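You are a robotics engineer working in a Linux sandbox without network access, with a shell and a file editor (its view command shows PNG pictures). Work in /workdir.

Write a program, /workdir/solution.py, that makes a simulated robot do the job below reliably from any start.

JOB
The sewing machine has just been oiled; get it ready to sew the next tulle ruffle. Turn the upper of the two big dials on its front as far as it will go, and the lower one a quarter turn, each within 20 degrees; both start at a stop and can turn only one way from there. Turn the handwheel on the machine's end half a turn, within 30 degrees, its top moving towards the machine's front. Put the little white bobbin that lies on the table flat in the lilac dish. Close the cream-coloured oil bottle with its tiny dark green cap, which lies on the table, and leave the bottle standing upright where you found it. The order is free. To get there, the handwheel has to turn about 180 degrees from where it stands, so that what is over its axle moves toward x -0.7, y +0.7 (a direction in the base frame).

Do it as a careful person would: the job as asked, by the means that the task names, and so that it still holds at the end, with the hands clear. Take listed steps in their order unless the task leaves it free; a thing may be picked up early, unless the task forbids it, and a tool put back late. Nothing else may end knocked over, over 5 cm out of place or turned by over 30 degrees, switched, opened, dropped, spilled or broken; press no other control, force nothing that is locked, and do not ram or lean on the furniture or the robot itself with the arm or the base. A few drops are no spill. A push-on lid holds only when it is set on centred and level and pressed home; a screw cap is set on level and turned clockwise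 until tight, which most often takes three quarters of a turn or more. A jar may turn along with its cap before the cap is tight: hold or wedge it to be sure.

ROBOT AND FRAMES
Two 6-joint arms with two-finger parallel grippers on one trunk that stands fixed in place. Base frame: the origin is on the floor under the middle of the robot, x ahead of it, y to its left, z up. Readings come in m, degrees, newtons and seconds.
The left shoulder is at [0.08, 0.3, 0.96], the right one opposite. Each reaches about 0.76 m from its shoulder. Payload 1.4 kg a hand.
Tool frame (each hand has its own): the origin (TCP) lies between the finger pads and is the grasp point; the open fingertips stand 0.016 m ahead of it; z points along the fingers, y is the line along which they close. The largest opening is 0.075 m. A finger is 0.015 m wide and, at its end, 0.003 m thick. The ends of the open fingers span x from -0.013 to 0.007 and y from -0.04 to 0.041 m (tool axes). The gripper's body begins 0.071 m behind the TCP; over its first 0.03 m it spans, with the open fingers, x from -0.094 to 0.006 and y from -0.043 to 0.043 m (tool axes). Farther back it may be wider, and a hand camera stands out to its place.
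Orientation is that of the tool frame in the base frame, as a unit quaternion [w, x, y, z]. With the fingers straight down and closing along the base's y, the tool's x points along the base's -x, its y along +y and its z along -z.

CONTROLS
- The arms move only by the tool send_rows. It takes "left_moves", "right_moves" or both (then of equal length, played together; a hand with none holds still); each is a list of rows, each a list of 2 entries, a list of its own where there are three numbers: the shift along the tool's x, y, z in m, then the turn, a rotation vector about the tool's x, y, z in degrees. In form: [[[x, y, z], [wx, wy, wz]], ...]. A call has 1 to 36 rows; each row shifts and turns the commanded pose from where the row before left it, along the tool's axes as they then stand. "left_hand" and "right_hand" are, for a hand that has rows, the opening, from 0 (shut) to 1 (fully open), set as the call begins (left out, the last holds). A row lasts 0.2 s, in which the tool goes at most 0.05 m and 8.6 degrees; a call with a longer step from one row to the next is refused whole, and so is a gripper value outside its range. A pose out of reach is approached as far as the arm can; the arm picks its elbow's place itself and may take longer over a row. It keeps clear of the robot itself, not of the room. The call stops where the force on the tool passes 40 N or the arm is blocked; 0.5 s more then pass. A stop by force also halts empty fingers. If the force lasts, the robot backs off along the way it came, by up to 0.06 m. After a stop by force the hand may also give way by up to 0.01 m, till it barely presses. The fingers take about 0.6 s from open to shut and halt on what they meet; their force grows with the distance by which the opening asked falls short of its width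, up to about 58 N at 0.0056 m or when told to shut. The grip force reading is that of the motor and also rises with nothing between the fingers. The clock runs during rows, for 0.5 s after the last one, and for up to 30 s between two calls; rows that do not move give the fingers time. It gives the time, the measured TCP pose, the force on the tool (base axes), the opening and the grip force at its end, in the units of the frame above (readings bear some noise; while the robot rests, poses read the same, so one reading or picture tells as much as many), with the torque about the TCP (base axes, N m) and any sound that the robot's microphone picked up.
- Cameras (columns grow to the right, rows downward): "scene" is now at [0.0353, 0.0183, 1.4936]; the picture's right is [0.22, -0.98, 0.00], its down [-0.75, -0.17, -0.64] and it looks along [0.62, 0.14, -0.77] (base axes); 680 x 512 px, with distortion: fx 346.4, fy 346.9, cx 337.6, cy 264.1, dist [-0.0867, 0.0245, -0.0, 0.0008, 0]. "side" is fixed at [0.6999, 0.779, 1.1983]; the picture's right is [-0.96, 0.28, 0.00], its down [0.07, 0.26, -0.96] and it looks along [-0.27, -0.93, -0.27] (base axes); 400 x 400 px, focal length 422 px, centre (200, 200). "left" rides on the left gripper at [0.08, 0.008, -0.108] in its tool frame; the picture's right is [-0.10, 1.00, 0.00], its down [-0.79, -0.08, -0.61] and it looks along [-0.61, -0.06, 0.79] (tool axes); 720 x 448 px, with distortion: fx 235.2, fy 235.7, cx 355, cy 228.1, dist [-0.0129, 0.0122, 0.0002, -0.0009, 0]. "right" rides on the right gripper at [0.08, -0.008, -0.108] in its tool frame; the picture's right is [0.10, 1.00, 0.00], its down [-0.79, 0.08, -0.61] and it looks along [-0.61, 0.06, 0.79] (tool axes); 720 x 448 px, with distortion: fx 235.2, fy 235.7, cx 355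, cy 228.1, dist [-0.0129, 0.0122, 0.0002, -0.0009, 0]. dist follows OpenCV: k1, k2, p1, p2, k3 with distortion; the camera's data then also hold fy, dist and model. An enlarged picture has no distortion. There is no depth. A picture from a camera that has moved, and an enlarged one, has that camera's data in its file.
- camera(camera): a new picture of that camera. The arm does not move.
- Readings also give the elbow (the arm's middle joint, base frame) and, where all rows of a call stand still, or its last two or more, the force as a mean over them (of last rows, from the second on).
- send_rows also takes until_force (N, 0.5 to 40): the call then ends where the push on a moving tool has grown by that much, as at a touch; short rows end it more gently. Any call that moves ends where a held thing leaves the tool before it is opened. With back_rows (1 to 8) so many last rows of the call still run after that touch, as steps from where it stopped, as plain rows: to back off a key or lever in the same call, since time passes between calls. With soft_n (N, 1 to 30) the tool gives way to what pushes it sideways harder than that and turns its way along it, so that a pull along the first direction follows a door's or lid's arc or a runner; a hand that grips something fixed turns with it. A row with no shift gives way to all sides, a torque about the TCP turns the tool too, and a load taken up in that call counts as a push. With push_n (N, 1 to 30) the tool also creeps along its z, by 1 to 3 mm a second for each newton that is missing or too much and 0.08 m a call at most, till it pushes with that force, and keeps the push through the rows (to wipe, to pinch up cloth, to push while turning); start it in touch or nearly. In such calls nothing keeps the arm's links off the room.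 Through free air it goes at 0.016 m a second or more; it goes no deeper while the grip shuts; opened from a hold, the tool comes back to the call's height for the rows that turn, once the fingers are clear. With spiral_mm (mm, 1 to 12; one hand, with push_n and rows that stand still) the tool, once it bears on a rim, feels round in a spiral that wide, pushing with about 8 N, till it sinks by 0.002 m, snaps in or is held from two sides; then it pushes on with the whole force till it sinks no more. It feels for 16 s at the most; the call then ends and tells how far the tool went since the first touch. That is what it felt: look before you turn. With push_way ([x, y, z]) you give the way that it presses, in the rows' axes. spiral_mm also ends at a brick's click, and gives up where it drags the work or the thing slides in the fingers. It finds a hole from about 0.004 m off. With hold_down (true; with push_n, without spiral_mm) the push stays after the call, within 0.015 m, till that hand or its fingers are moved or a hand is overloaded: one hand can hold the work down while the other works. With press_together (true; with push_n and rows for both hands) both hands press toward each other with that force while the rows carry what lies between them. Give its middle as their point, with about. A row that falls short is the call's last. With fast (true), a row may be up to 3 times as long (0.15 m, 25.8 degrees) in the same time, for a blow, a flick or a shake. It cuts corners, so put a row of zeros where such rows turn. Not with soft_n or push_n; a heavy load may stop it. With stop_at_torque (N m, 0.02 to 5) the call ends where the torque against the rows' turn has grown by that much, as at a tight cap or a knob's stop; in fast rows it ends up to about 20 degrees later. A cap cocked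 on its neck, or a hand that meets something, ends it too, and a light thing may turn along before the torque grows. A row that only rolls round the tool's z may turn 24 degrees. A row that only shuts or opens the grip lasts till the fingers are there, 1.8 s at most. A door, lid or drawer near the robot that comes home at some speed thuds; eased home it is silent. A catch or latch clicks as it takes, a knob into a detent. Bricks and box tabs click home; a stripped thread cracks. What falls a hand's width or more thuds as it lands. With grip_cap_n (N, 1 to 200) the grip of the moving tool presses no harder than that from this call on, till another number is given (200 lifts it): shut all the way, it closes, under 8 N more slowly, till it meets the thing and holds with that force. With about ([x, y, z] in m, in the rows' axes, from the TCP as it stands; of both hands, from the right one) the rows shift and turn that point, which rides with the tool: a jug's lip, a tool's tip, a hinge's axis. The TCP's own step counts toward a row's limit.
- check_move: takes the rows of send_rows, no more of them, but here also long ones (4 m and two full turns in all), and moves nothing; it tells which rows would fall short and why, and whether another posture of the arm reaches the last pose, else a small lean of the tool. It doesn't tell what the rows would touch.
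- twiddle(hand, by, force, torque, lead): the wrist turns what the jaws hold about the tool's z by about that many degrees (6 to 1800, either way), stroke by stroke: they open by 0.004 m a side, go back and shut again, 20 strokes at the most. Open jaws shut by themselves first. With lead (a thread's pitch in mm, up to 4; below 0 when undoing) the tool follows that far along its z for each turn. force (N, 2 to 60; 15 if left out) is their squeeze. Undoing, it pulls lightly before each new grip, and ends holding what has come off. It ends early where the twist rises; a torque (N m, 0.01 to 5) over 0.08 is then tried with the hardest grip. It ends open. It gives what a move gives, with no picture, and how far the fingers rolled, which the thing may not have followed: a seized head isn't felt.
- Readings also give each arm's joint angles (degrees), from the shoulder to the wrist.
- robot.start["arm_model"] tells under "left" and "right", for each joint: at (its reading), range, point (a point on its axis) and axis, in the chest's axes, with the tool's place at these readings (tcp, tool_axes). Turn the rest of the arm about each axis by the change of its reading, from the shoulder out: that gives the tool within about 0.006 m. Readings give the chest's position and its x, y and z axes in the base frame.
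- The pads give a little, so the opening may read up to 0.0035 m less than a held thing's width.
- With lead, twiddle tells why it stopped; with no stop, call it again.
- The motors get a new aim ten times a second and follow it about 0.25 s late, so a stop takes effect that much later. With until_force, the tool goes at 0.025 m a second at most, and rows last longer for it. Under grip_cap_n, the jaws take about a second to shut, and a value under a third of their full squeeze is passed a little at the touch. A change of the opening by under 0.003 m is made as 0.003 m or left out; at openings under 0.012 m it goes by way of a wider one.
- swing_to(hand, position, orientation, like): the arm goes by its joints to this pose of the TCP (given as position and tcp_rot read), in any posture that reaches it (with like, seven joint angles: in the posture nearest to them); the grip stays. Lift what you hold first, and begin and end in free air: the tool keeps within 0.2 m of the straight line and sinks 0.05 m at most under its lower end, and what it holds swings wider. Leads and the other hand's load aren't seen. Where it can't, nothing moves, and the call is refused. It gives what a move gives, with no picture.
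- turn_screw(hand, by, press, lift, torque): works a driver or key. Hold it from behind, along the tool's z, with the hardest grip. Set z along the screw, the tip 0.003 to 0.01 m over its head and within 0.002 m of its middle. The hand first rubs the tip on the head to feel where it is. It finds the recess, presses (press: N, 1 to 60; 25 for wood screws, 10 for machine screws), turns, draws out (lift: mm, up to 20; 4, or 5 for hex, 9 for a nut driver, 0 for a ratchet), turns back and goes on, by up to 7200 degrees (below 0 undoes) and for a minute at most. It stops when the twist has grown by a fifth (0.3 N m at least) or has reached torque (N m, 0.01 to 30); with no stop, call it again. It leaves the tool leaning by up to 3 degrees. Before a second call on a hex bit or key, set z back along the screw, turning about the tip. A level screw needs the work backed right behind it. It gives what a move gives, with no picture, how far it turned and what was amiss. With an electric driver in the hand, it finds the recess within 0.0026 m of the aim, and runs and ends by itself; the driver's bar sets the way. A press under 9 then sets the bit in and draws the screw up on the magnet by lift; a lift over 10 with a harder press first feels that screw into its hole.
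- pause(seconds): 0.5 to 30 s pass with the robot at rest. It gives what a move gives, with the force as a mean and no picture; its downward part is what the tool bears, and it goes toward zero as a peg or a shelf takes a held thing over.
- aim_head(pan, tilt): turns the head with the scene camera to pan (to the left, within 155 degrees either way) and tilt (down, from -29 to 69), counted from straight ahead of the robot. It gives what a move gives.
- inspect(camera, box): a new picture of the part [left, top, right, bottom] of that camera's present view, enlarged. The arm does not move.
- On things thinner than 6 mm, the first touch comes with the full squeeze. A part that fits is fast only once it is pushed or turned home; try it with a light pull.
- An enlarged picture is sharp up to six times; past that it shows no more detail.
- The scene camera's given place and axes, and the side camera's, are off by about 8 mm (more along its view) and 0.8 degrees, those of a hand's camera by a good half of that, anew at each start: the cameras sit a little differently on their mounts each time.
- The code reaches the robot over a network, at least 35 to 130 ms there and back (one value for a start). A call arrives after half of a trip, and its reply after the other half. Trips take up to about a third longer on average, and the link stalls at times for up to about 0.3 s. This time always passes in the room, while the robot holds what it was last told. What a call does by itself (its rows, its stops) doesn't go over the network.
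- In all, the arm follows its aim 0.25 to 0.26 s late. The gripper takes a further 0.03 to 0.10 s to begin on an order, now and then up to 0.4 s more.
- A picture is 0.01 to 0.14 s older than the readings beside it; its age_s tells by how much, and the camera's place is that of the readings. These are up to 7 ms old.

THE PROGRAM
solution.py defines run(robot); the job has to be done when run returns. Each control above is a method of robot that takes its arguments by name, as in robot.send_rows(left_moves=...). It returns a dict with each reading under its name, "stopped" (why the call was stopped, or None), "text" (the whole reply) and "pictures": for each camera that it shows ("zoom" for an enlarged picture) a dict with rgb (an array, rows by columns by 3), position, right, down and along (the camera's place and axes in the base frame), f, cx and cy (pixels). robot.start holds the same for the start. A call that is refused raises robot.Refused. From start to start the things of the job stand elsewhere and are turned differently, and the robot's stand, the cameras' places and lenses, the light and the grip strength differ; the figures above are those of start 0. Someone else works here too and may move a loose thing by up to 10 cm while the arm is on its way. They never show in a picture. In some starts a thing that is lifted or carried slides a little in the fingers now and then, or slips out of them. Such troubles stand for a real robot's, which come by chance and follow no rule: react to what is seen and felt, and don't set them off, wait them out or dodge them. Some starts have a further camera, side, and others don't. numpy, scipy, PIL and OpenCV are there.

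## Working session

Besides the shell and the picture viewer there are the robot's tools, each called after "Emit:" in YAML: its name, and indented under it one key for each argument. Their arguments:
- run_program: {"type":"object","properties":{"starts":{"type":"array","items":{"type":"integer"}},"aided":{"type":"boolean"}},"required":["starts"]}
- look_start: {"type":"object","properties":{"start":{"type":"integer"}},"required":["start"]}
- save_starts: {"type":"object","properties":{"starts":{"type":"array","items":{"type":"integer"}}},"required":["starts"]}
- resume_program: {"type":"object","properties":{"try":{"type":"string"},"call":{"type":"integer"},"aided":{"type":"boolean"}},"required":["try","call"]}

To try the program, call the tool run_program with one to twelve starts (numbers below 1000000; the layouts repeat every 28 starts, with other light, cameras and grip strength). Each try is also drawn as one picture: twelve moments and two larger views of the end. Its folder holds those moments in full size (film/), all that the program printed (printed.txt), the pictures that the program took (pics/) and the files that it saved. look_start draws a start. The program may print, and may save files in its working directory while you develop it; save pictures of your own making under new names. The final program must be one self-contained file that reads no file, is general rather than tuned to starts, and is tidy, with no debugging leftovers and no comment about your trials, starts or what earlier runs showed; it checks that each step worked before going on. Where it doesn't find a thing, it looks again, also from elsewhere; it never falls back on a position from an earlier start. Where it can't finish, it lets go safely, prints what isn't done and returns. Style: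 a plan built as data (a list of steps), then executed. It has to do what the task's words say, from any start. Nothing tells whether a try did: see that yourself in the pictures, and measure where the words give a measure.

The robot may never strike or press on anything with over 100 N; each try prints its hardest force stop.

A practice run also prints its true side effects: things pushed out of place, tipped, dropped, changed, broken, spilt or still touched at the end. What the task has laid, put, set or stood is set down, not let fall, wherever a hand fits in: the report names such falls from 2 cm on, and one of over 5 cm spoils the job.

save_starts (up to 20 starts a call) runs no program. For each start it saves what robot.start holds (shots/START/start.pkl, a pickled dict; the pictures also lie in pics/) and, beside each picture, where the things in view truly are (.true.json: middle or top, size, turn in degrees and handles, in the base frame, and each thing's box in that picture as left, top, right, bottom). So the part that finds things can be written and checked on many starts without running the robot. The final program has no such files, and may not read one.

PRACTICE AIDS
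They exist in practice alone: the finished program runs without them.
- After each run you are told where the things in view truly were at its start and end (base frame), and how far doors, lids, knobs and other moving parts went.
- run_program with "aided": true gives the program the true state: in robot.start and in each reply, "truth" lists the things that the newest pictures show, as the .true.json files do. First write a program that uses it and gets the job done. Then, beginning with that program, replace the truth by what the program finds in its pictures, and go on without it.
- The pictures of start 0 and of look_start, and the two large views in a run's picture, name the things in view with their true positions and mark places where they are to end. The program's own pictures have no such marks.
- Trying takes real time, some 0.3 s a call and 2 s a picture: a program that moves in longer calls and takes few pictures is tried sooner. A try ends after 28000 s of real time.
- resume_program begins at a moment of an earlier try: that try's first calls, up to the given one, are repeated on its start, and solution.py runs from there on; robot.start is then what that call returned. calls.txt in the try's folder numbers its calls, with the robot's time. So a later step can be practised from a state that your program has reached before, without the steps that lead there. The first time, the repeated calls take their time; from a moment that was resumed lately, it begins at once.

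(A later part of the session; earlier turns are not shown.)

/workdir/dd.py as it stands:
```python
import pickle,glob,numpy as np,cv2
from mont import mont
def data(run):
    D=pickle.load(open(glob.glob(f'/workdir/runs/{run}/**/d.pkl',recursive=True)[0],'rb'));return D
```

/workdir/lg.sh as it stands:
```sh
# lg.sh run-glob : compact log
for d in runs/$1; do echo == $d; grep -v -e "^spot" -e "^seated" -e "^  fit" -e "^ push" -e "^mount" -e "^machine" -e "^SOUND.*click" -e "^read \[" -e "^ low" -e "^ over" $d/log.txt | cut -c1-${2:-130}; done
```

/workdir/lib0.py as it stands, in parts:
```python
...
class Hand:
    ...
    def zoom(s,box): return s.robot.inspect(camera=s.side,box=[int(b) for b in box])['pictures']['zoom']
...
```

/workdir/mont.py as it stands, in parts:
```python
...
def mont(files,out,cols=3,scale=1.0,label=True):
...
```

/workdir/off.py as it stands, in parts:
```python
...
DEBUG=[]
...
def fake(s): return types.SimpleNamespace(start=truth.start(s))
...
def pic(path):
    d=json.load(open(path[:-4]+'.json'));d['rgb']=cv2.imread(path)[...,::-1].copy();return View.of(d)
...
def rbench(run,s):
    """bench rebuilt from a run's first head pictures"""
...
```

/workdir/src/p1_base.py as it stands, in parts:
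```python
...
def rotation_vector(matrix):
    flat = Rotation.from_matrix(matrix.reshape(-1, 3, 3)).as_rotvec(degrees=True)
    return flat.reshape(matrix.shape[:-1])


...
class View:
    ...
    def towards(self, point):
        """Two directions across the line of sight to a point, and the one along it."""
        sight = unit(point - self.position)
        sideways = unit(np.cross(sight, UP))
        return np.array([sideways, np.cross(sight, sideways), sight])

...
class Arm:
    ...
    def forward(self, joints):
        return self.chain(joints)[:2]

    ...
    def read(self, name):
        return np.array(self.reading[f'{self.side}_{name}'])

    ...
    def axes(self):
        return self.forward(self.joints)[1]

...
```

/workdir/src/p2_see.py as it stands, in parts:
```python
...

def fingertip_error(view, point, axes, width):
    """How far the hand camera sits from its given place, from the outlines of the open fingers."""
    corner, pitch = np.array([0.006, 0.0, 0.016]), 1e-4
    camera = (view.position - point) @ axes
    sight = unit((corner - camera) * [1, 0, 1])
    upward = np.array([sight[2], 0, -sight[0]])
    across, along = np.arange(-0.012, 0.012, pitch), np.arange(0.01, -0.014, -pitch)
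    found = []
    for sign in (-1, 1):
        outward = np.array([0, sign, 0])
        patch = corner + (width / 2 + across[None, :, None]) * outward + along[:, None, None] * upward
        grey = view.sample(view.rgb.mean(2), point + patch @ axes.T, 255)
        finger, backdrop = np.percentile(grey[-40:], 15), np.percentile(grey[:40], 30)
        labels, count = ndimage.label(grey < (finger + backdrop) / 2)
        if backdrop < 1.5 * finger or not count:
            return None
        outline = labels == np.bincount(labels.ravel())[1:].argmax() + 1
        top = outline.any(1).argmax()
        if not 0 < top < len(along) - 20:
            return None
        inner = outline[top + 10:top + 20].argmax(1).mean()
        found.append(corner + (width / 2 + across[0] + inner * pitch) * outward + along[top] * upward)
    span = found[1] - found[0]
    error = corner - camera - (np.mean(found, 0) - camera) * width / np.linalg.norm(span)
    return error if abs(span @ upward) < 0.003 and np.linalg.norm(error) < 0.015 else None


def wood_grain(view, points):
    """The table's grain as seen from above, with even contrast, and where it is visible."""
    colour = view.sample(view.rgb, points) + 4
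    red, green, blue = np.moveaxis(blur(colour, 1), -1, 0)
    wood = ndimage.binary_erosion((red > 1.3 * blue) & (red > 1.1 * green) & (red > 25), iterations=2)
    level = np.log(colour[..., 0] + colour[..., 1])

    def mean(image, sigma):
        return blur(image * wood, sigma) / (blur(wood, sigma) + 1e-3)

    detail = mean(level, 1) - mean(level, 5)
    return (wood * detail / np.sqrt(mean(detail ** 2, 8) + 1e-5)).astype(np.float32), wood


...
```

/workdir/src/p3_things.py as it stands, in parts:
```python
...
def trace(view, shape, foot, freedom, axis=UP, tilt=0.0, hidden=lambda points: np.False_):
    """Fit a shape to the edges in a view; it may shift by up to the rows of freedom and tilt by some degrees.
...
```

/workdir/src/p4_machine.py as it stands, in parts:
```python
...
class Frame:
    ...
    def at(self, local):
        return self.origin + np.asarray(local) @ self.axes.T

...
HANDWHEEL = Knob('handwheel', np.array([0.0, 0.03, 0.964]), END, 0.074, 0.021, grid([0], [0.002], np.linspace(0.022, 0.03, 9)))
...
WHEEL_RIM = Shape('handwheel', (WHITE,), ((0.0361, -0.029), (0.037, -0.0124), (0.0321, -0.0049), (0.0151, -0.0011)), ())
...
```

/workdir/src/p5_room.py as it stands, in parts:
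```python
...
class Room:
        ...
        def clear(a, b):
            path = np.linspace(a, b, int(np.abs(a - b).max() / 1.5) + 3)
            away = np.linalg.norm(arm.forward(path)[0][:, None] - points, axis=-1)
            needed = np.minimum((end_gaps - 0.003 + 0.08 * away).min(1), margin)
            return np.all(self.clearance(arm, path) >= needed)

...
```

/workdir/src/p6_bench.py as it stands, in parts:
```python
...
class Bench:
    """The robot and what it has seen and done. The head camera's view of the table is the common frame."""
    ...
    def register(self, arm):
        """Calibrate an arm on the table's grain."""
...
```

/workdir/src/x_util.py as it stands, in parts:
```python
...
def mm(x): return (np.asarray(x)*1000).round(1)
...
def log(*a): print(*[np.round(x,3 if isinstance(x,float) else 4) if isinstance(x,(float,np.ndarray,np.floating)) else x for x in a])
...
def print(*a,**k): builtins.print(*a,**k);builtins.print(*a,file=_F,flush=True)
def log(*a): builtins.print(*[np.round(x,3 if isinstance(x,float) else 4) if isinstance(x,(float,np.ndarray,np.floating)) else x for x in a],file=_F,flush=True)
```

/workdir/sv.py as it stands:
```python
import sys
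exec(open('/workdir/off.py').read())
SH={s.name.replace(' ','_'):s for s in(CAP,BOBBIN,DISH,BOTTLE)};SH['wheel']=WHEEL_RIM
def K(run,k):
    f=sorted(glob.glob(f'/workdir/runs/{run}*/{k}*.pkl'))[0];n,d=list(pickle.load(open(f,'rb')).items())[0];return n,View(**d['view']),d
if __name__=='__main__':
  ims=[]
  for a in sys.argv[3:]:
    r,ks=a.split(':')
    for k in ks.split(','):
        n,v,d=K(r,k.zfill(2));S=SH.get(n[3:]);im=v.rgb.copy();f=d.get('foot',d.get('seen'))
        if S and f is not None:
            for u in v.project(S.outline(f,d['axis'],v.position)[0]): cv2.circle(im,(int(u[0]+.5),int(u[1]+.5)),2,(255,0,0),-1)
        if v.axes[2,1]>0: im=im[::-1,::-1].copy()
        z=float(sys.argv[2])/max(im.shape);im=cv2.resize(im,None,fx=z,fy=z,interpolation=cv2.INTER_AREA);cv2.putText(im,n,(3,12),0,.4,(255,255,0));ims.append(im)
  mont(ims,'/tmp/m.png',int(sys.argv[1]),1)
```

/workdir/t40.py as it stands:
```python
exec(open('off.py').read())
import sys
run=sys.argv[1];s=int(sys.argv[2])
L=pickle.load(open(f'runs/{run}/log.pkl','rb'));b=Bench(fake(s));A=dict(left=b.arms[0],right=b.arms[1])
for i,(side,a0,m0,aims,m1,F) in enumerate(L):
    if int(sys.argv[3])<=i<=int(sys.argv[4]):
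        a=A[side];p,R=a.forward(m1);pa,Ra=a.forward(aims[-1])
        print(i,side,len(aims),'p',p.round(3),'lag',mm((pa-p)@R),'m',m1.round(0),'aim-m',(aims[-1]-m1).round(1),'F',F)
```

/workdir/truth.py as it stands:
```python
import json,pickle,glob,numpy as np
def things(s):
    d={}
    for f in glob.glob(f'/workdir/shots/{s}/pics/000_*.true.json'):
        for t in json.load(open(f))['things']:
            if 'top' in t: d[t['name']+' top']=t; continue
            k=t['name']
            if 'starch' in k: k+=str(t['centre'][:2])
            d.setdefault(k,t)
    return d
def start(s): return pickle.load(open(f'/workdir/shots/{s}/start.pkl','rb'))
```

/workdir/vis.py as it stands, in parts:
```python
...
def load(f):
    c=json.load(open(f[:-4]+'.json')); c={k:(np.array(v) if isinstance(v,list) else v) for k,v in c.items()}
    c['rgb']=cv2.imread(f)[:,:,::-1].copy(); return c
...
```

```bash
cd /workdir; grep -e mount -e register -e machine -e "^read \[" runs/025_start84/log.txt | head -8; grep panel runs/025_start84/log.txt | head -6;  grep -e "wheel" -e turned runs/025_start84/log.txt | cut -c1-140; echo; sh lg.sh 025_start87 150 | sed -n '1,32p'; grep -e mount -e machine  runs/025_start87/log.txt; sh lg.sh 025_start60 150 | grep -A4 "^lower"; grep -e mount -e machine -e panel runs/025_start60/log.txt | head -9;  sh lg.sh 025_start86 150 | grep -A4 "^lower"
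```

```text
mount None
mount [-0.0031  0.0017  0.0013]
machine 0.374 [1.     1.     0.9649]
register left [ 0.5086  0.7402  0.6656 -3.4928 -0.6309  0.6816]
register right [-1.6401  0.2125  1.1266  0.9547 -0.014  -0.3776]
read [0. 0.] [1.     1.     0.9474]
read [0. 0.] [1.     1.     0.9474]
read [0. 0.] [1.     1.     0.9474]
panel [0.9  1.   0.67] [-4.9 -0.2  6.4] [ 0.1 -0.4  0.1]
panel [0.9  1.   0.67] [-4.5 -0.2  6.3] [ 0.1 -0.4  0.1]
panel [0.9  1.   0.67] [-4.8 -0.1  6.7] [ 0.1 -0.4  0.1]
panel [0.87 1.   0.67] [-4.5 -0.4  6.4] [-0.  -0.4  0.1]
panel [0.89 1.   0.67] [-4.1 -0.   6.2] [-0.1 -0.5 -0.1]
panel [0.89 1.   0.67] [-4.2 -0.3  6.2] [-0.1 -0.5 -0. ]
read handwheel 12.0 0.6047 03_read
wheel [-7.3  4.8 -5.8] 0.524 04_wheel
handwheel right 127.5 40.0 [-0.766   0.     -0.6428] [-0.766  -0.     -0.6428]
wheel [-0.4  0.2  2.9] 0.754 05_wheel
 turned 40.0 38.955 0.074 [ 5.1 -4.2 -4.6] [-15.5  -6.9   4.6]
handwheel right 127.5 40.0 [-0.766   0.     -0.6428] [-0.766  -0.     -0.6428]
wheel [ 0.2  0.  -0.2] 0.71 06_wheel
 turned 40.0 39.59 0.074 [ 3.7 -4.  -4.4] [-11.   -3.9   2.7]
handwheel right 127.5 40.0 [-0.766  -0.     -0.6428] [-0.766   0.     -0.6428]
wheel [ 0.1  0.  -0.3] 0.704 07_wheel
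 turned 40.0 39.723 0.073 [ 4.5 -3.9 -3. ] [-11.1  -3.7   3. ]
handwheel right 127.5 40.0 [-0.766  -0.     -0.6428] [-0.766   0.     -0.6428]
wheel [-0.4 -0.5 -0. ] 0.73 08_wheel
 turned 40.0 39.633 0.073 [ 3.7 -3.7 -3.3] [-13.5  -5.4   3.5]
handwheel right 107.5 20.0 [-0.766  -0.     -0.6428] [-0.766  -0.     -0.6428]
wheel [0.1 0.5 0.2] 0.736 09_wheel
 turned 20.0 19.784 0.073 [ 5.9 -2.9 -3.9] [-3.2 -1.2  1.1]
read handwheel 174.0 0.561 10_read
wheel [-3.3  1.5 -6. ] 0.728 11_wheel
handwheel left 105.5 18.0 [ 0.766  -0.     -0.6428] [ 0.766   0.     -0.6428]
wheel [ 2.  -9.1  4.3] 0.615 12_wheel
 turned 18.0 17.552 0.073 [ 2.7  5.1 -0.3] [-3.   0.7  0.7]
read handwheel 195.0 0.5074 13_read
read handwheel 195.0 0.4914 47_read

== runs/025_start87
register left [-2.0903 -1.0442 -0.6359  1.0543  1.0341 -2.5682]
register right [ -0.846    6.6036 -10.4443   6.2638   1.3013   0.3214]
panel [0.81 0.88 1.  ] [  9.1 -13.9 -13.7] [-1.5  1.6 -1. ]
panel [0.81 0.93 1.  ] [1.  1.1 0.8] [ 0.2  0.6 -0.6]
upper dial left 200.0 100.0 [ 0.  0. -1.] [ 0.  0. -1.]
 in [-0.3  1.4 -0.4] [-8.7  1.5  2.7]
 grip 0.056 [-0.6 -2.2 -0.2] [ 1.3 -0.1  0.9]
 turned 100.0 102.202 0.056 [ 1.4 -1.4 -5. ] [-18.2   3.    1.7]
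upper dial left 194.0 94.0 [ 0.  0. -1.] [-0.  0. -1.]
 in [ 0.3 -0.3 -1. ] [-8.1  2.1  2.4]
 grip 0.056 [-0.2 -2.3 -0.3] [-0.9  1.4  0.6]
 turned 94.0 77.224 0.056 [ 2.2  0.4 -2.5] [-2.1  0.5  0.4]
panel [0.86 0.97 1.  ] [ 10.  -13.  -14.4] [-1.6  1.7 -1.4]
panel [0.84 0.97 0.98] [0.9 1.  1.4] [ 0.2  0.6 -0.5]
lower dial left 125.975 90.0 [ 0.2541  0.1908 -0.9482] [-0.4149  0.1908 -0.8897]
 in [-2.4  0.  -6.1] [-17.7   5.1   4.4]
 grip 0.007 [-2.9  1.4 -5.7] [-12.1   3.9   4.2]
 turned 90.0 77.143 0.007 [-10.9   3.2   1. ] [11.4 -5.1 -5.5]
read handwheel 354.0 0.9338 03_read
wheel [-2.7 21.5  6.1] 0.457 04_wheel
handwheel right 122.0 30.0 [-0.6428  0.     -0.766 ] [-0.6428  0.     -0.766 ]
wheel [-4.  -2.  -0.9] 0.66 05_wheel
 turned 30.0 0.055 0.075 [-0.7 -3.5 -5. ] [-1.3  1.2 -1. ]
turn the handwheel half a turn: the right arm was stopped (stopped in row 20 (right hand): the force on the tool passed its limit at 40 N (the reading
read handwheel 345.0 0.9695 06_read
wheel [-9.2 19.9  6.2] 0.44 07_wheel
handwheel right 122.0 30.0 [-0.6428  0.     -0.766 ] [-0.6428  0.     -0.766 ]
wheel [-1.2  0.9 -1.7] 0.651 08_wheel
 turned 30.0 0.01 0.075 [-0.2 -2.6 -4.4] [-2.2 -1.   1.1]
turn the handwheel half a turn: the right arm was stopped (stopped in row 19 (right hand): the force on the tool passed its limit at 40 N (the reading
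read handwheel 334.0 0.9634 09_read
mount [ 0.0029 -0.0011  0.0024]
mount [-0.0007  0.0006  0.0068]
machine 0.535 [1.     0.9855 0.9649]
lower dial left 148.775 90.0 [ 0.2563  0.1392 -0.9565] [-0.4185  0.1392 -0.8975]
 in [-3.7  0.1 -0.7] [-8.   1.3  1.3]
 grip 0.0 [-1.5  2.1 -2.2] [-6.6  2.8  1.9]
 turned 90.0 0.341 0.0 [-3.8  6.6 -2. ] [-6.6  2.8  1.9]
turn the lower dial a quarter turn: the fingers have missed the lower dial
--
lower dial left 148.775 90.0 [ 0.2563  0.1392 -0.9565] [-0.4185  0.1392 -0.8975]
 in [-2.6  1.1 -1.8] [-8.7  1.7  1.1]
 grip 0.007 [-4.5  4.8 -2. ] [-0.7  1.   1.6]
 turned 90.0 5.575 0.0 [-5.6  9.9 -3.5] [-3.5  1.   0.8]
panel [0.94 1.   1.  ] [-2.2  5.1 -7.1] [-0.3 -0.4 -0.7]
--
lower dial left 153.4 84.0 [ 0.172   0.1392 -0.9752] [-0.189   0.1392 -0.9721]
 in [-0.5 -0.6 -0.5] [-9.1  1.8  2.6]
 grip 0.007 [-2.7  4.7 -1. ] [-5.6  0.7  0.8]
 turned 84.0 30.388 0.0 [-7.   6.1 -1.5] [2.4 0.1 0.2]
panel [0.95 1.   1.  ] [-2.7  4.5 -7.3] [-0.4 -0.5 -0.6]
--
lower dial left 148.1 57.0 [ 0.      0.0698 -0.9976] [-0.2456  0.0698 -0.9669]
 in [-3.2 -1.3 -1.1] [-7.4  1.1  1.8]
 grip 0.0 [-1.4  0.5 -1.5] [-6.   0.3  1.6]
 turned 57.0 0.042 0.0 [-2.6  3.1 -0. ] [-6.   0.3  1.6]
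turn the lower dial a quarter turn: the fingers have missed the lower dial
--
lower dial left 148.1 57.0 [ 0.      0.0698 -0.9976] [-0.2456  0.0698 -0.9669]
 in [-3.8 -0.7  1.1] [-5.   0.5  1.8]
 grip 0.0 [-1.4  1.9 -1.3] [-2.7  2.4  1. ]
 turned 57.0 0.301 0.0 [-2.6  4.5  0.2] [-2.7  2.4  1. ]
turn the lower dial a quarter turn: the fingers have missed the lower dial
--
lower dial left 148.1 57.0 [ 0.      0.0698 -0.9976] [-0.2456  0.0698 -0.9669]
 in [-3.9 -0.7 -0.9] [-8.1  1.3  2.3]
 grip 0.0 [-4.4  1.2 -1.4] [-4.   1.6  1. ]
 turned 57.0 -0.101 0.0 [-5.6  3.9  0.1] [-4.   1.6  1. ]
turn the lower dial a quarter turn: the fingers have missed the lower dial
mount None
mount [ 0.0002  0.002  -0.0032]
machine 0.399 [1.     1.     0.9649]
panel [0.94 1.   1.  ] [-2.7  4.4 -7.2] [-0.4 -0.5 -0.4]
panel [0.96 1.   0.96] [-0.5 -0.7 -0.6] [-0.1 -0.2  0.3]
panel [0.97 1.   1.  ] [-2.4  4.7 -7.4] [-0.4 -0.4 -0.5]
panel [0.96 1.   0.96] [ 0.4 -0.1 -0.9] [-0.2 -0.2 -0.1]
panel [0.94 1.   1.  ] [-2.3  5.  -6.9] [-0.3 -0.5 -0.6]
panel [0.97 1.   0.96] [-0.2 -0.7 -1. ] [-0.2 -0.2  0.2]
lower dial left 125.975 90.0 [ 0.2541  0.1908 -0.9482] [-0.4149  0.1908 -0.8897]
 in [-2.8 -1.6 -6.9] [-15.3   4.2   4.7]
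 grip 0.008 [-2.9  0.9 -5.6] [-11.9   3.2   2.7]
 turned 90.0 78.725 0.007 [-9.1  1.2 -2.7] [ 1.9  0.4 -2.7]
read handwheel 6.0 0.6438 03_read
```

```bash
cd /workdir; python - <<'E'
import pickle
L=pickle.load(open('runs/025_start87/log.pkl','rb'))
k=[i for i,l in enumerate(L) if l[0]=='right'];print(k[:40])
E
python t40.py 025_start87 3 46 62 | cut -c1-170; python sv.py 3 420 025_start87:04,05,03 025_start84:04,05,03
```

```text
[2, 3, 6, 7, 45, 46, 47, 48, 49, 50, 51, 52, 53, 54, 55, 56, 57, 58, 59, 60, 61, 62, 63, 64, 65, 66, 67, 68, 69, 70, 71, 72, 73, 74, 75, 76, 77, 78, 79, 80]
46 right 15 p [ 0.678 -0.023  1.012] lag [5.7 2.5 2. ] m [26. 46. 61.  0. 98.  4.] aim-m [ 0.3  0.6 -0.2  0.2  0.4 -0.2] F [-7.4 -4.2 -1.4]
47 right 5 p [ 0.678 -0.023  1.012] lag [5.9 2.3 2. ] m [26. 46. 61.  0. 98.  4.] aim-m [ 0.3  0.6 -0.2  0.2  0.3 -0.2] F [-7.  -4.1 -1.9]
48 right 17 p [ 0.703 -0.015  1.001] lag [-5.6 -8.8  1.8] m [ 24.  51.  75. -27. 105. 105.] aim-m [-0.2  0.6  0.6 -0.5  0.3 -0.2] F [-0.8 -0.2 -0.6]
49 right 3 p [ 0.717 -0.018  0.994] lag [-1.2  2.6  1.6] m [ 23.  59.  72. -41. 105. 105.] aim-m [-0.3  0.6 -0.5 -1.2 -0.3 -0. ] F [-8.1 -2.4  1.5]
50 right 3 p [ 0.726 -0.013  0.991] lag [-1.   5.4  1.6] m [ 23.  62.  68. -40. 104. 105.] aim-m [-0.3  0.4 -0.6 -1.1 -0.4 -0.2] F [-7.9 -3.1  0.9]
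51 right 3 p [ 0.727 -0.013  0.992] lag [ 0.9 15.4  0.8] m [ 23.  62.  67. -40. 104. 105.] aim-m [-0.3 -0.1 -0.5 -2.2 -0.2 -0.1] F [-2.8 -0.7 -0.5]
52 right 3 p [ 0.727 -0.013  0.992] lag [ 2.2 24.7 -0.8] m [ 23.  62.  67. -40. 104. 105.] aim-m [-0.4 -0.6 -0.  -3.9 -0.1 -0.1] F [ 1.3  1.3 -0.7]
53 right 3 p [ 0.726 -0.013  0.993] lag [ 2.6 29.2 -0.3] m [ 23.  62.  68. -41. 104. 105.] aim-m [-0.3 -0.9 -0.2 -3.7  0.2 -0. ] F [ 3.2  3.5 -1.6]
54 right 29 p [ 0.751 -0.007  0.991] lag [ 0.8  3.8 16.1] m [ 23.  66.  52. -20. 105. 106.] aim-m [ -0.4   6.4 -15.4  11.1  -0.1  -1. ] F [-1.3  1.2 -1. ]
55 right 5 p [ 0.751 -0.007  0.991] lag [-0.3  0.3  0.2] m [ 23.  66.  52. -20. 105. 106.] aim-m [-0.   0.  -0.1  0.1 -0.1 -0. ] F [-1.9 -0.3 -0.7]
56 right 9 p [ 0.701 -0.019  0.986] lag [ 4.   9.5 -3.3] m [ 24.  52.  77. -31. 105. 106.] aim-m [ 0.3 -0.9  0.5 -1.   0.7  0.2] F [ 6.9  2.6 -0.9]
57 right 5 p [0.662 0.045 1.052] lag [ 6.4 11.5 -3.8] m [ 30.  47.  78. -32. 105. 106.] aim-m [ 0.3 -1.3  0.1  0.2 -0.1 -0.1] F [ 2.4  1.  -1.2]
58 right 17 p [ 0.369 -0.349  1.045] lag [-0.6 -1.4 -0.6] m [-10. -47. 163. -27.  88.  -0.] aim-m [-0.3 -0.2  0.7 -1.4 -0.3 -0.4] F [1.7 1.5 1.9]
59 right 5 p [ 0.369 -0.349  1.045] lag [-0.9 -1.2 -0.5] m [-10. -47. 163. -27.  88.  -0.] aim-m [-0.3 -0.2  0.7 -1.4 -0.2 -0.4] F [2.2 0.3 1.3]
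60 right 15 p [ 0.678 -0.023  1.014] lag [7.5 2.6 2.3] m [26. 46. 61. -0. 98.  3.] aim-m [ 0.3  0.7 -0.3  0.4  0.3  0.1] F [-13.1  -9.1  -2.7]
61 right 5 p [ 0.678 -0.023  1.014] lag [7.9 2.4 2.4] m [26. 46. 61. -0. 98.  3.] aim-m [ 0.3  0.8 -0.3  0.4  0.4  0.1] F [-7.9 -3.5 -0.9]
62 right 17 p [ 0.71  -0.018  1.002] lag [ -5.2 -10.3   1.9] m [ 24.  53.  73. -28. 105. 104.] aim-m [-0.1  0.8  0.5 -0.5  0.4  0.5] F [-0.5  1.   0.9]
```

View /tmp/m.png

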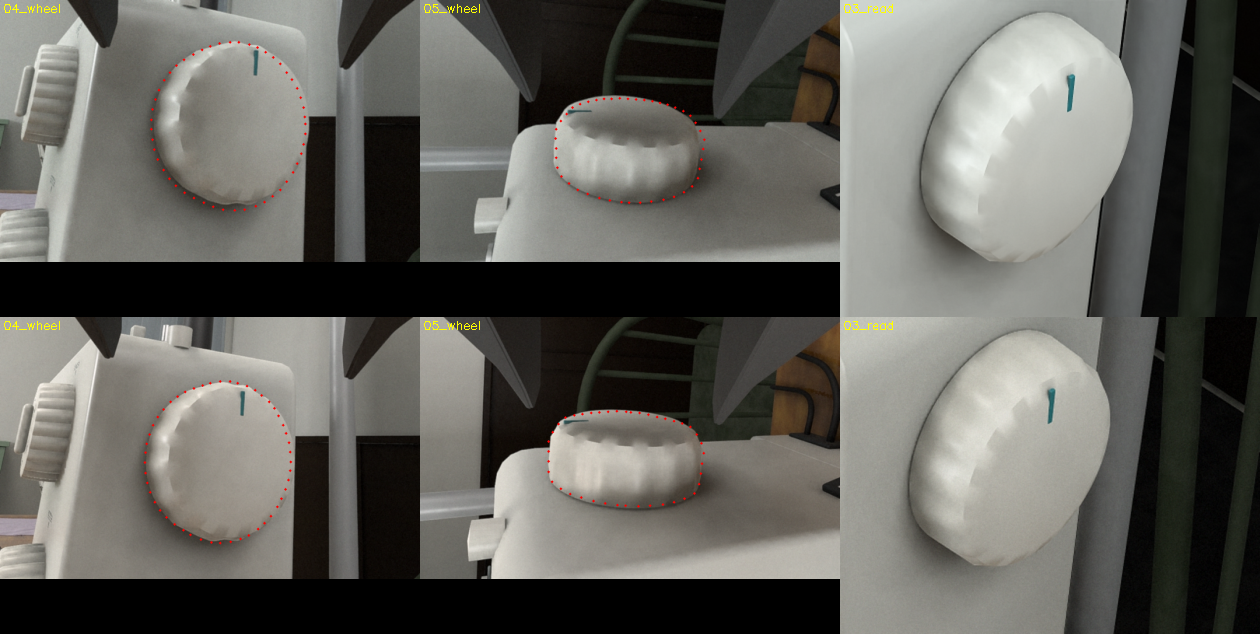

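```bash
cd /workdir; cat > t44.py <<'E'
exec(open('off.py').read())
from sv import K
for run,s in(('025_start87',87),('025_start84',84),('025_start86',86),('025_start60',60)):
    b=rbench(run,s);print(run,'machine err',mm(b.machine.origin-[.779,-.001,0]),np.degrees(np.arctan2(*b.machine.axes[1::-1,0])).round(1))
    for side in('left','right'):
        f=[p for p in sorted(glob.glob(f'runs/{run}/pics/*_{side}.png')) if '000_' not in p][0];v=pic(f);fit=register(v,b.reference)
        print('  ',side,v.position.round(3),mm(fit.position-v.position),rotation_vector(fit.axes@v.axes.T).round(1))
    for f in sorted(glob.glob(f'runs/{run}/*wheel.pkl'))[:3]:
        n,v,d=K(run,f.split('/')[-1][:2]);c=b.machine.at(HANDWHEEL.centre)
        seen,ax,m=trace(v,WHEEL_RIM,d['seen'],.008*v.towards(c),d['axis'],12)
        print('  ',n,d['offset'].round(1),'shift',mm(seen-d['seen']),'rot',np.degrees(np.cross(d['axis'],ax)).round(1),m.round(2))
E
python t44.py
```

```text
025_start87 machine err [20.2 15.9  0. ] 135.2
   left [0.308 0.199 1.002] [ 2.8 15.4  4.4] [ 1.9 -1.3  0.4]
   right [ 0.33  -0.007  1.006] [17.6  9.2 -4.7] [-3.4  1.8 -1.8]Traceback (most recent call last):
  File "/workdir/t44.py", line 11, in <module>
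    print('  ',n,d['offset'].round(1),'shift',mm(seen-d['seen']),'rot',np.degrees(np.cross(d['axis'],ax)).round(1),m.round(2))
                 ~^^^^^^^^^^
KeyError: 'offset'
```

```bash
cd /workdir; sed -i "s/d\['offset'\].round(1),//" t44.py; python t44.py; grep -h register runs/025*/log.txt; ls runs/025_start87/pics | grep -e right.png -e left.png
```

```text
025_start87 machine err [20.2 15.9  0. ] 135.2
   left [0.308 0.199 1.002] [ 2.8 15.4  4.4] [ 1.9 -1.3  0.4]
   right [ 0.33  -0.007  1.006] [17.6  9.2 -4.7] [-3.4  1.8 -1.8]
   04_wheel shift [-7.  -3.9 -1.8] rot [ 3.4 -3.4  2.6] 0.24
   05_wheel shift [-0.1  0.1 -0. ] rot [ 2.  -2.  -2.9] 0.67
   07_wheel shift [-14.2  -2.9   0.7] rot [-1.2  1.1 -3.1] 0.09
025_start84 machine err [ -4.5 -11.1   0. ] 135.0
   left [0.306 0.201 1.004] [ 6.2 -7.5 -8.4] [-1.7 -1.7 -0.2]
   right [ 0.333 -0.006  1.005] [ 6.2 -9.4 -4.5] [-1.8  1.5 -1.3]
   04_wheel shift [-0.7  0.8  1. ] rot [-1.7  1.7 -5.6] 0.55
   05_wheel shift [-0.1  0.1 -0. ] rot [-0.7  0.7 -2.8] 0.75
   06_wheel shift [-2.3  1.5  0.6] rot [-0.4  0.4 -3.1] 0.71
025_start86 machine err [10.  -8.2  0. ] 134.8
   left [0.308 0.202 1.003] [ 1.1 -6.2 -4.9] [-1.4 -1.5  1.6]
   right [ 0.333 -0.007  1.003] [ 0.4 -5.1 10.2] [-1.2 -1.8  0.8]
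   04_wheel shift [-9.5  2.6  3. ] rot [ -5.7   5.7 -15.4] 0.25
   05_wheel shift [-0.3  0.1  0.2] rot [-0.1  0.1 -2.7] 0.7
   06_wheel shift [-1.4  0.6  0.5] rot [-0.1  0.1 -2.8] 0.69
025_start60 machine err [ 0.9 -3.5 -0. ] 134.7
   left [0.308 0.199 1.003] [-1.1 -4.1 -3.2] [-0.7 -3.8  0.7]
   right [ 0.329 -0.006  1.005] [ 0.7 -2.3  1.4] [-0.4 -0.4  0.1]
   04_wheel shift [-3.4 -0.8  0.9] rot [-2.4  2.4 -8.8] 0.65
   05_wheel shift [-2.1  1.2  0.6] rot [ 0.4 -0.4 -1.9] 0.78
   06_wheel shift [-2.7  1.5  1. ] rot [ 0.4 -0.4 -2. ] 0.81
register left [ 0.7889 -2.1376  2.5326 -3.9378  1.4636  0.862 ]
register right [-0.3631  0.104   0.1094 -0.1889  0.2511 -0.6712]
register left [ 0.5086  0.7402  0.6656 -3.4928 -0.6309  0.6816]
register right [-1.6401  0.2125  1.1266  0.9547 -0.014  -0.3776]
register left [ 0.6362  0.5551 -0.2011 -2.157   0.4993  2.2543]
register right [-0.435   0.1038 -0.0837 -0.4996  1.2287 -2.0703]
register left [-2.0903 -1.0442 -0.6359  1.0543  1.0341 -2.5682]
register right [ -0.846    6.6036 -10.4443   6.2638   1.3013   0.3214]
000_left.png
000_right.png
021_left.png
025_right.png
```

```bash
cd /workdir; python - <<'E'
exec(open('off.py').read())
ims=[]
for r in('025_start84','025_start60','025_start87'):
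    for k in('005_zoom','010_zoom'):
        im=cv2.imread(f'runs/{r}/pics/{k}.png')[...,::-1].copy();ims.append(cv2.resize(im,None,fx=400/im.shape[1],fy=400/im.shape[1]))
for r,k in(('025_start84','021_left'),('025_start87','025_right')):
    im=cv2.imread(f'runs/{r}/pics/{k}.png')[...,::-1].copy();ims.append(cv2.resize(im,None,fx=400/im.shape[1],fy=400/im.shape[1]))
f=[p for p in sorted(glob.glob('runs/025_start84/pics/*zoom.png')) if .55<pic(p).position[0]<.75][0];im=cv2.imread(f)[...,::-1].copy();ims.append(cv2.resize(im,None,fx=400/im.shape[1],fy=400/im.shape[1]))
mont(ims,'/tmp/m.png',3,1)
E
```

```text
(no output)
```

View /tmp/m.png

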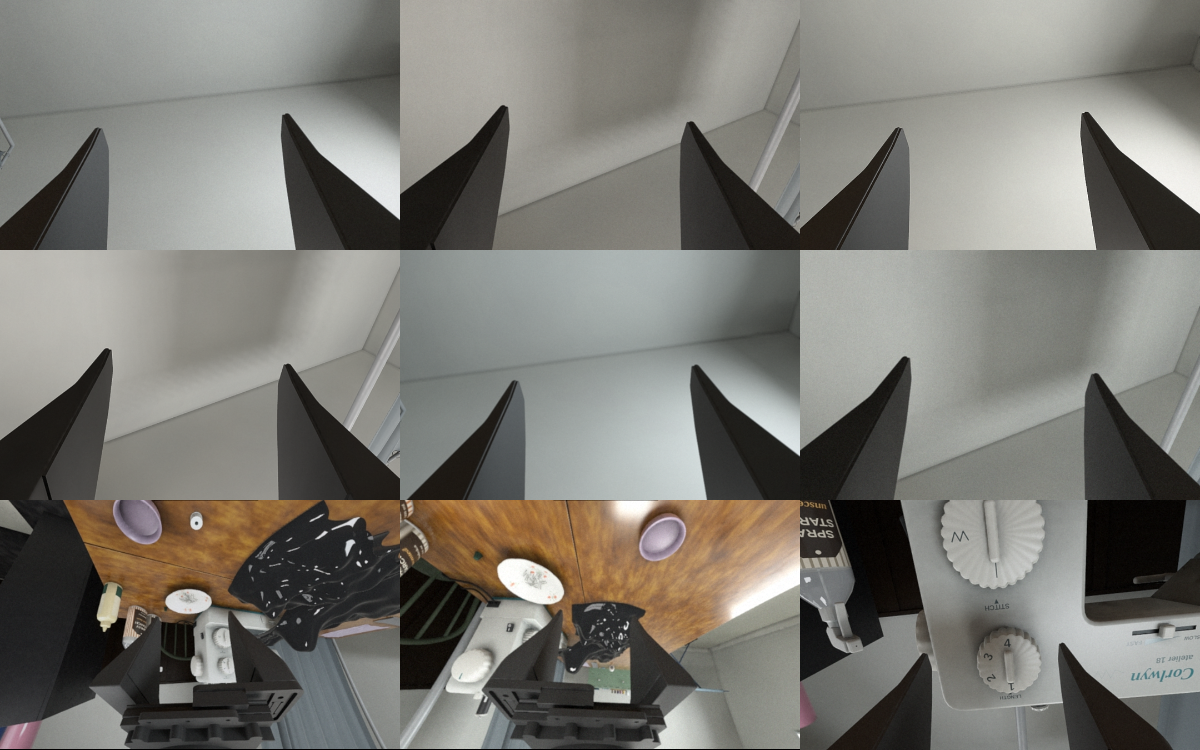

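```bash
cd /workdir; cat > t45.py <<'E'
exec(open('off.py').read())
import inspect,re
src=open('src/p2_see.py').read();src=src[src.index('def fingertip_error'):src.index('def wood_grain')]
dbg=src.replace("        if backdrop <","        DEBUG.append((grey,finger,backdrop))\n        if backdrop <").replace("    return error if","    print('   span',mm(span@upward),mm(np.linalg.norm(span)),end=' ')\n    return error if")
exec(dbg)
for r in sorted(glob.glob('runs/02[345]_*')):
    L=pickle.load(open(r+'/log.pkl','rb'));b=Bench(fake(0))
    for k,arm,i in(('005_zoom',b.arms[0],1),('010_zoom',b.arms[1],3)):
        v=pic(f'{r}/pics/{k}.png');p,R=arm.forward(L[i][4]);DEBUG.clear();e=fingertip_error(v,p,R,.075)
        print(r[5:],arm.side,None if e is None else mm(e),[(int(f),int(bk)) for g,f,bk in DEBUG])
        if e is None: cv2.imwrite(f'/tmp/f_{r[-2:]}.png',np.hstack([g for g,_,_ in DEBUG]))
E
python t45.py
```

```text
   span 0.1 76.2 023_start0 left [-1.   0.2  2.1] [(99, 149), (34, 140)]
   span 0.5 76.0 023_start0 right [-1.5 -2.5  1.3] [(23, 173), (57, 131)]
   span -0.1 75.7 023_start1 left [-3.1 -1.3 -0.4] [(46, 150), (32, 171)]
   span 0.3 75.1 023_start1 right [ 0.1 -5.5  0.3] [(18, 176), (45, 121)]
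   span 0.3 77.0 023_start7 left [-1.3  1.   3.6] [(50, 160), (32, 180)]
   span -0.1 78.2 023_start7 right [-2.9 -1.3  5.1] [(19, 174), (51, 145)]
   span 0.2 71.8 024_start56 left [ 4.8 -1.1 -4.6] [(37, 156), (38, 155)]
   span -0.9 75.2 024_start56 right [ 1.3 -0.8  1.1] [(28, 194), (33, 151)]
   span -0.3 78.1 024_start57 left [-2.3 -0.7  5.3] [(64, 122), (22, 137)]
   span -0.4 76.1 024_start57 right [-3.6 -3.2  0.3] [(23, 196), (51, 134)]
   span -0.1 76.9 024_start58 left [ 3.7 -1.7  6.3] [(36, 147), (35, 143)]
   span -0.5 76.3 024_start58 right [-2.3 -0.6  1.6] [(20, 150), (49, 137)]
   span -0.1 73.5 024_start59 left [ 6.9 -3.1  0.8] [(53, 144), (34, 133)]
   span 0.3 76.7 024_start59 right [ 2.2 -1.   5. ] [(22, 162), (25, 116)]
025_start60 left None [(101, 142)]
   span 0.2 73.6 025_start60 right [ 0.3  2.2 -3.1] [(25, 169), (26, 153)]
025_start84 left None [(92, 130)]
   span -0.2 76.4 025_start84 right [-2.8  1.9  1.3] [(39, 158), (24, 132)]
   span -0.5 73.5 025_start86 left [ 4.3  2.5 -0.8] [(32, 141), (34, 136)]
   span -0.1 70.1 025_start86 right [ -0.6   4.2 -12.1] [(49, 147), (21, 143)]
   span 0.2 75.3 025_start87 left [ 2.9 -1.1  2.3] [(38, 138), (30, 122)]
   span -0.3 78.2 025_start87 right [-0.4  0.6  6.6] [(23, 169), (27, 122)][ WARN:0@1.181] global loadsave.cpp:1063 imwrite_ Unsupported depth image for selected encoder is fallbacked to CV_8U.
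```

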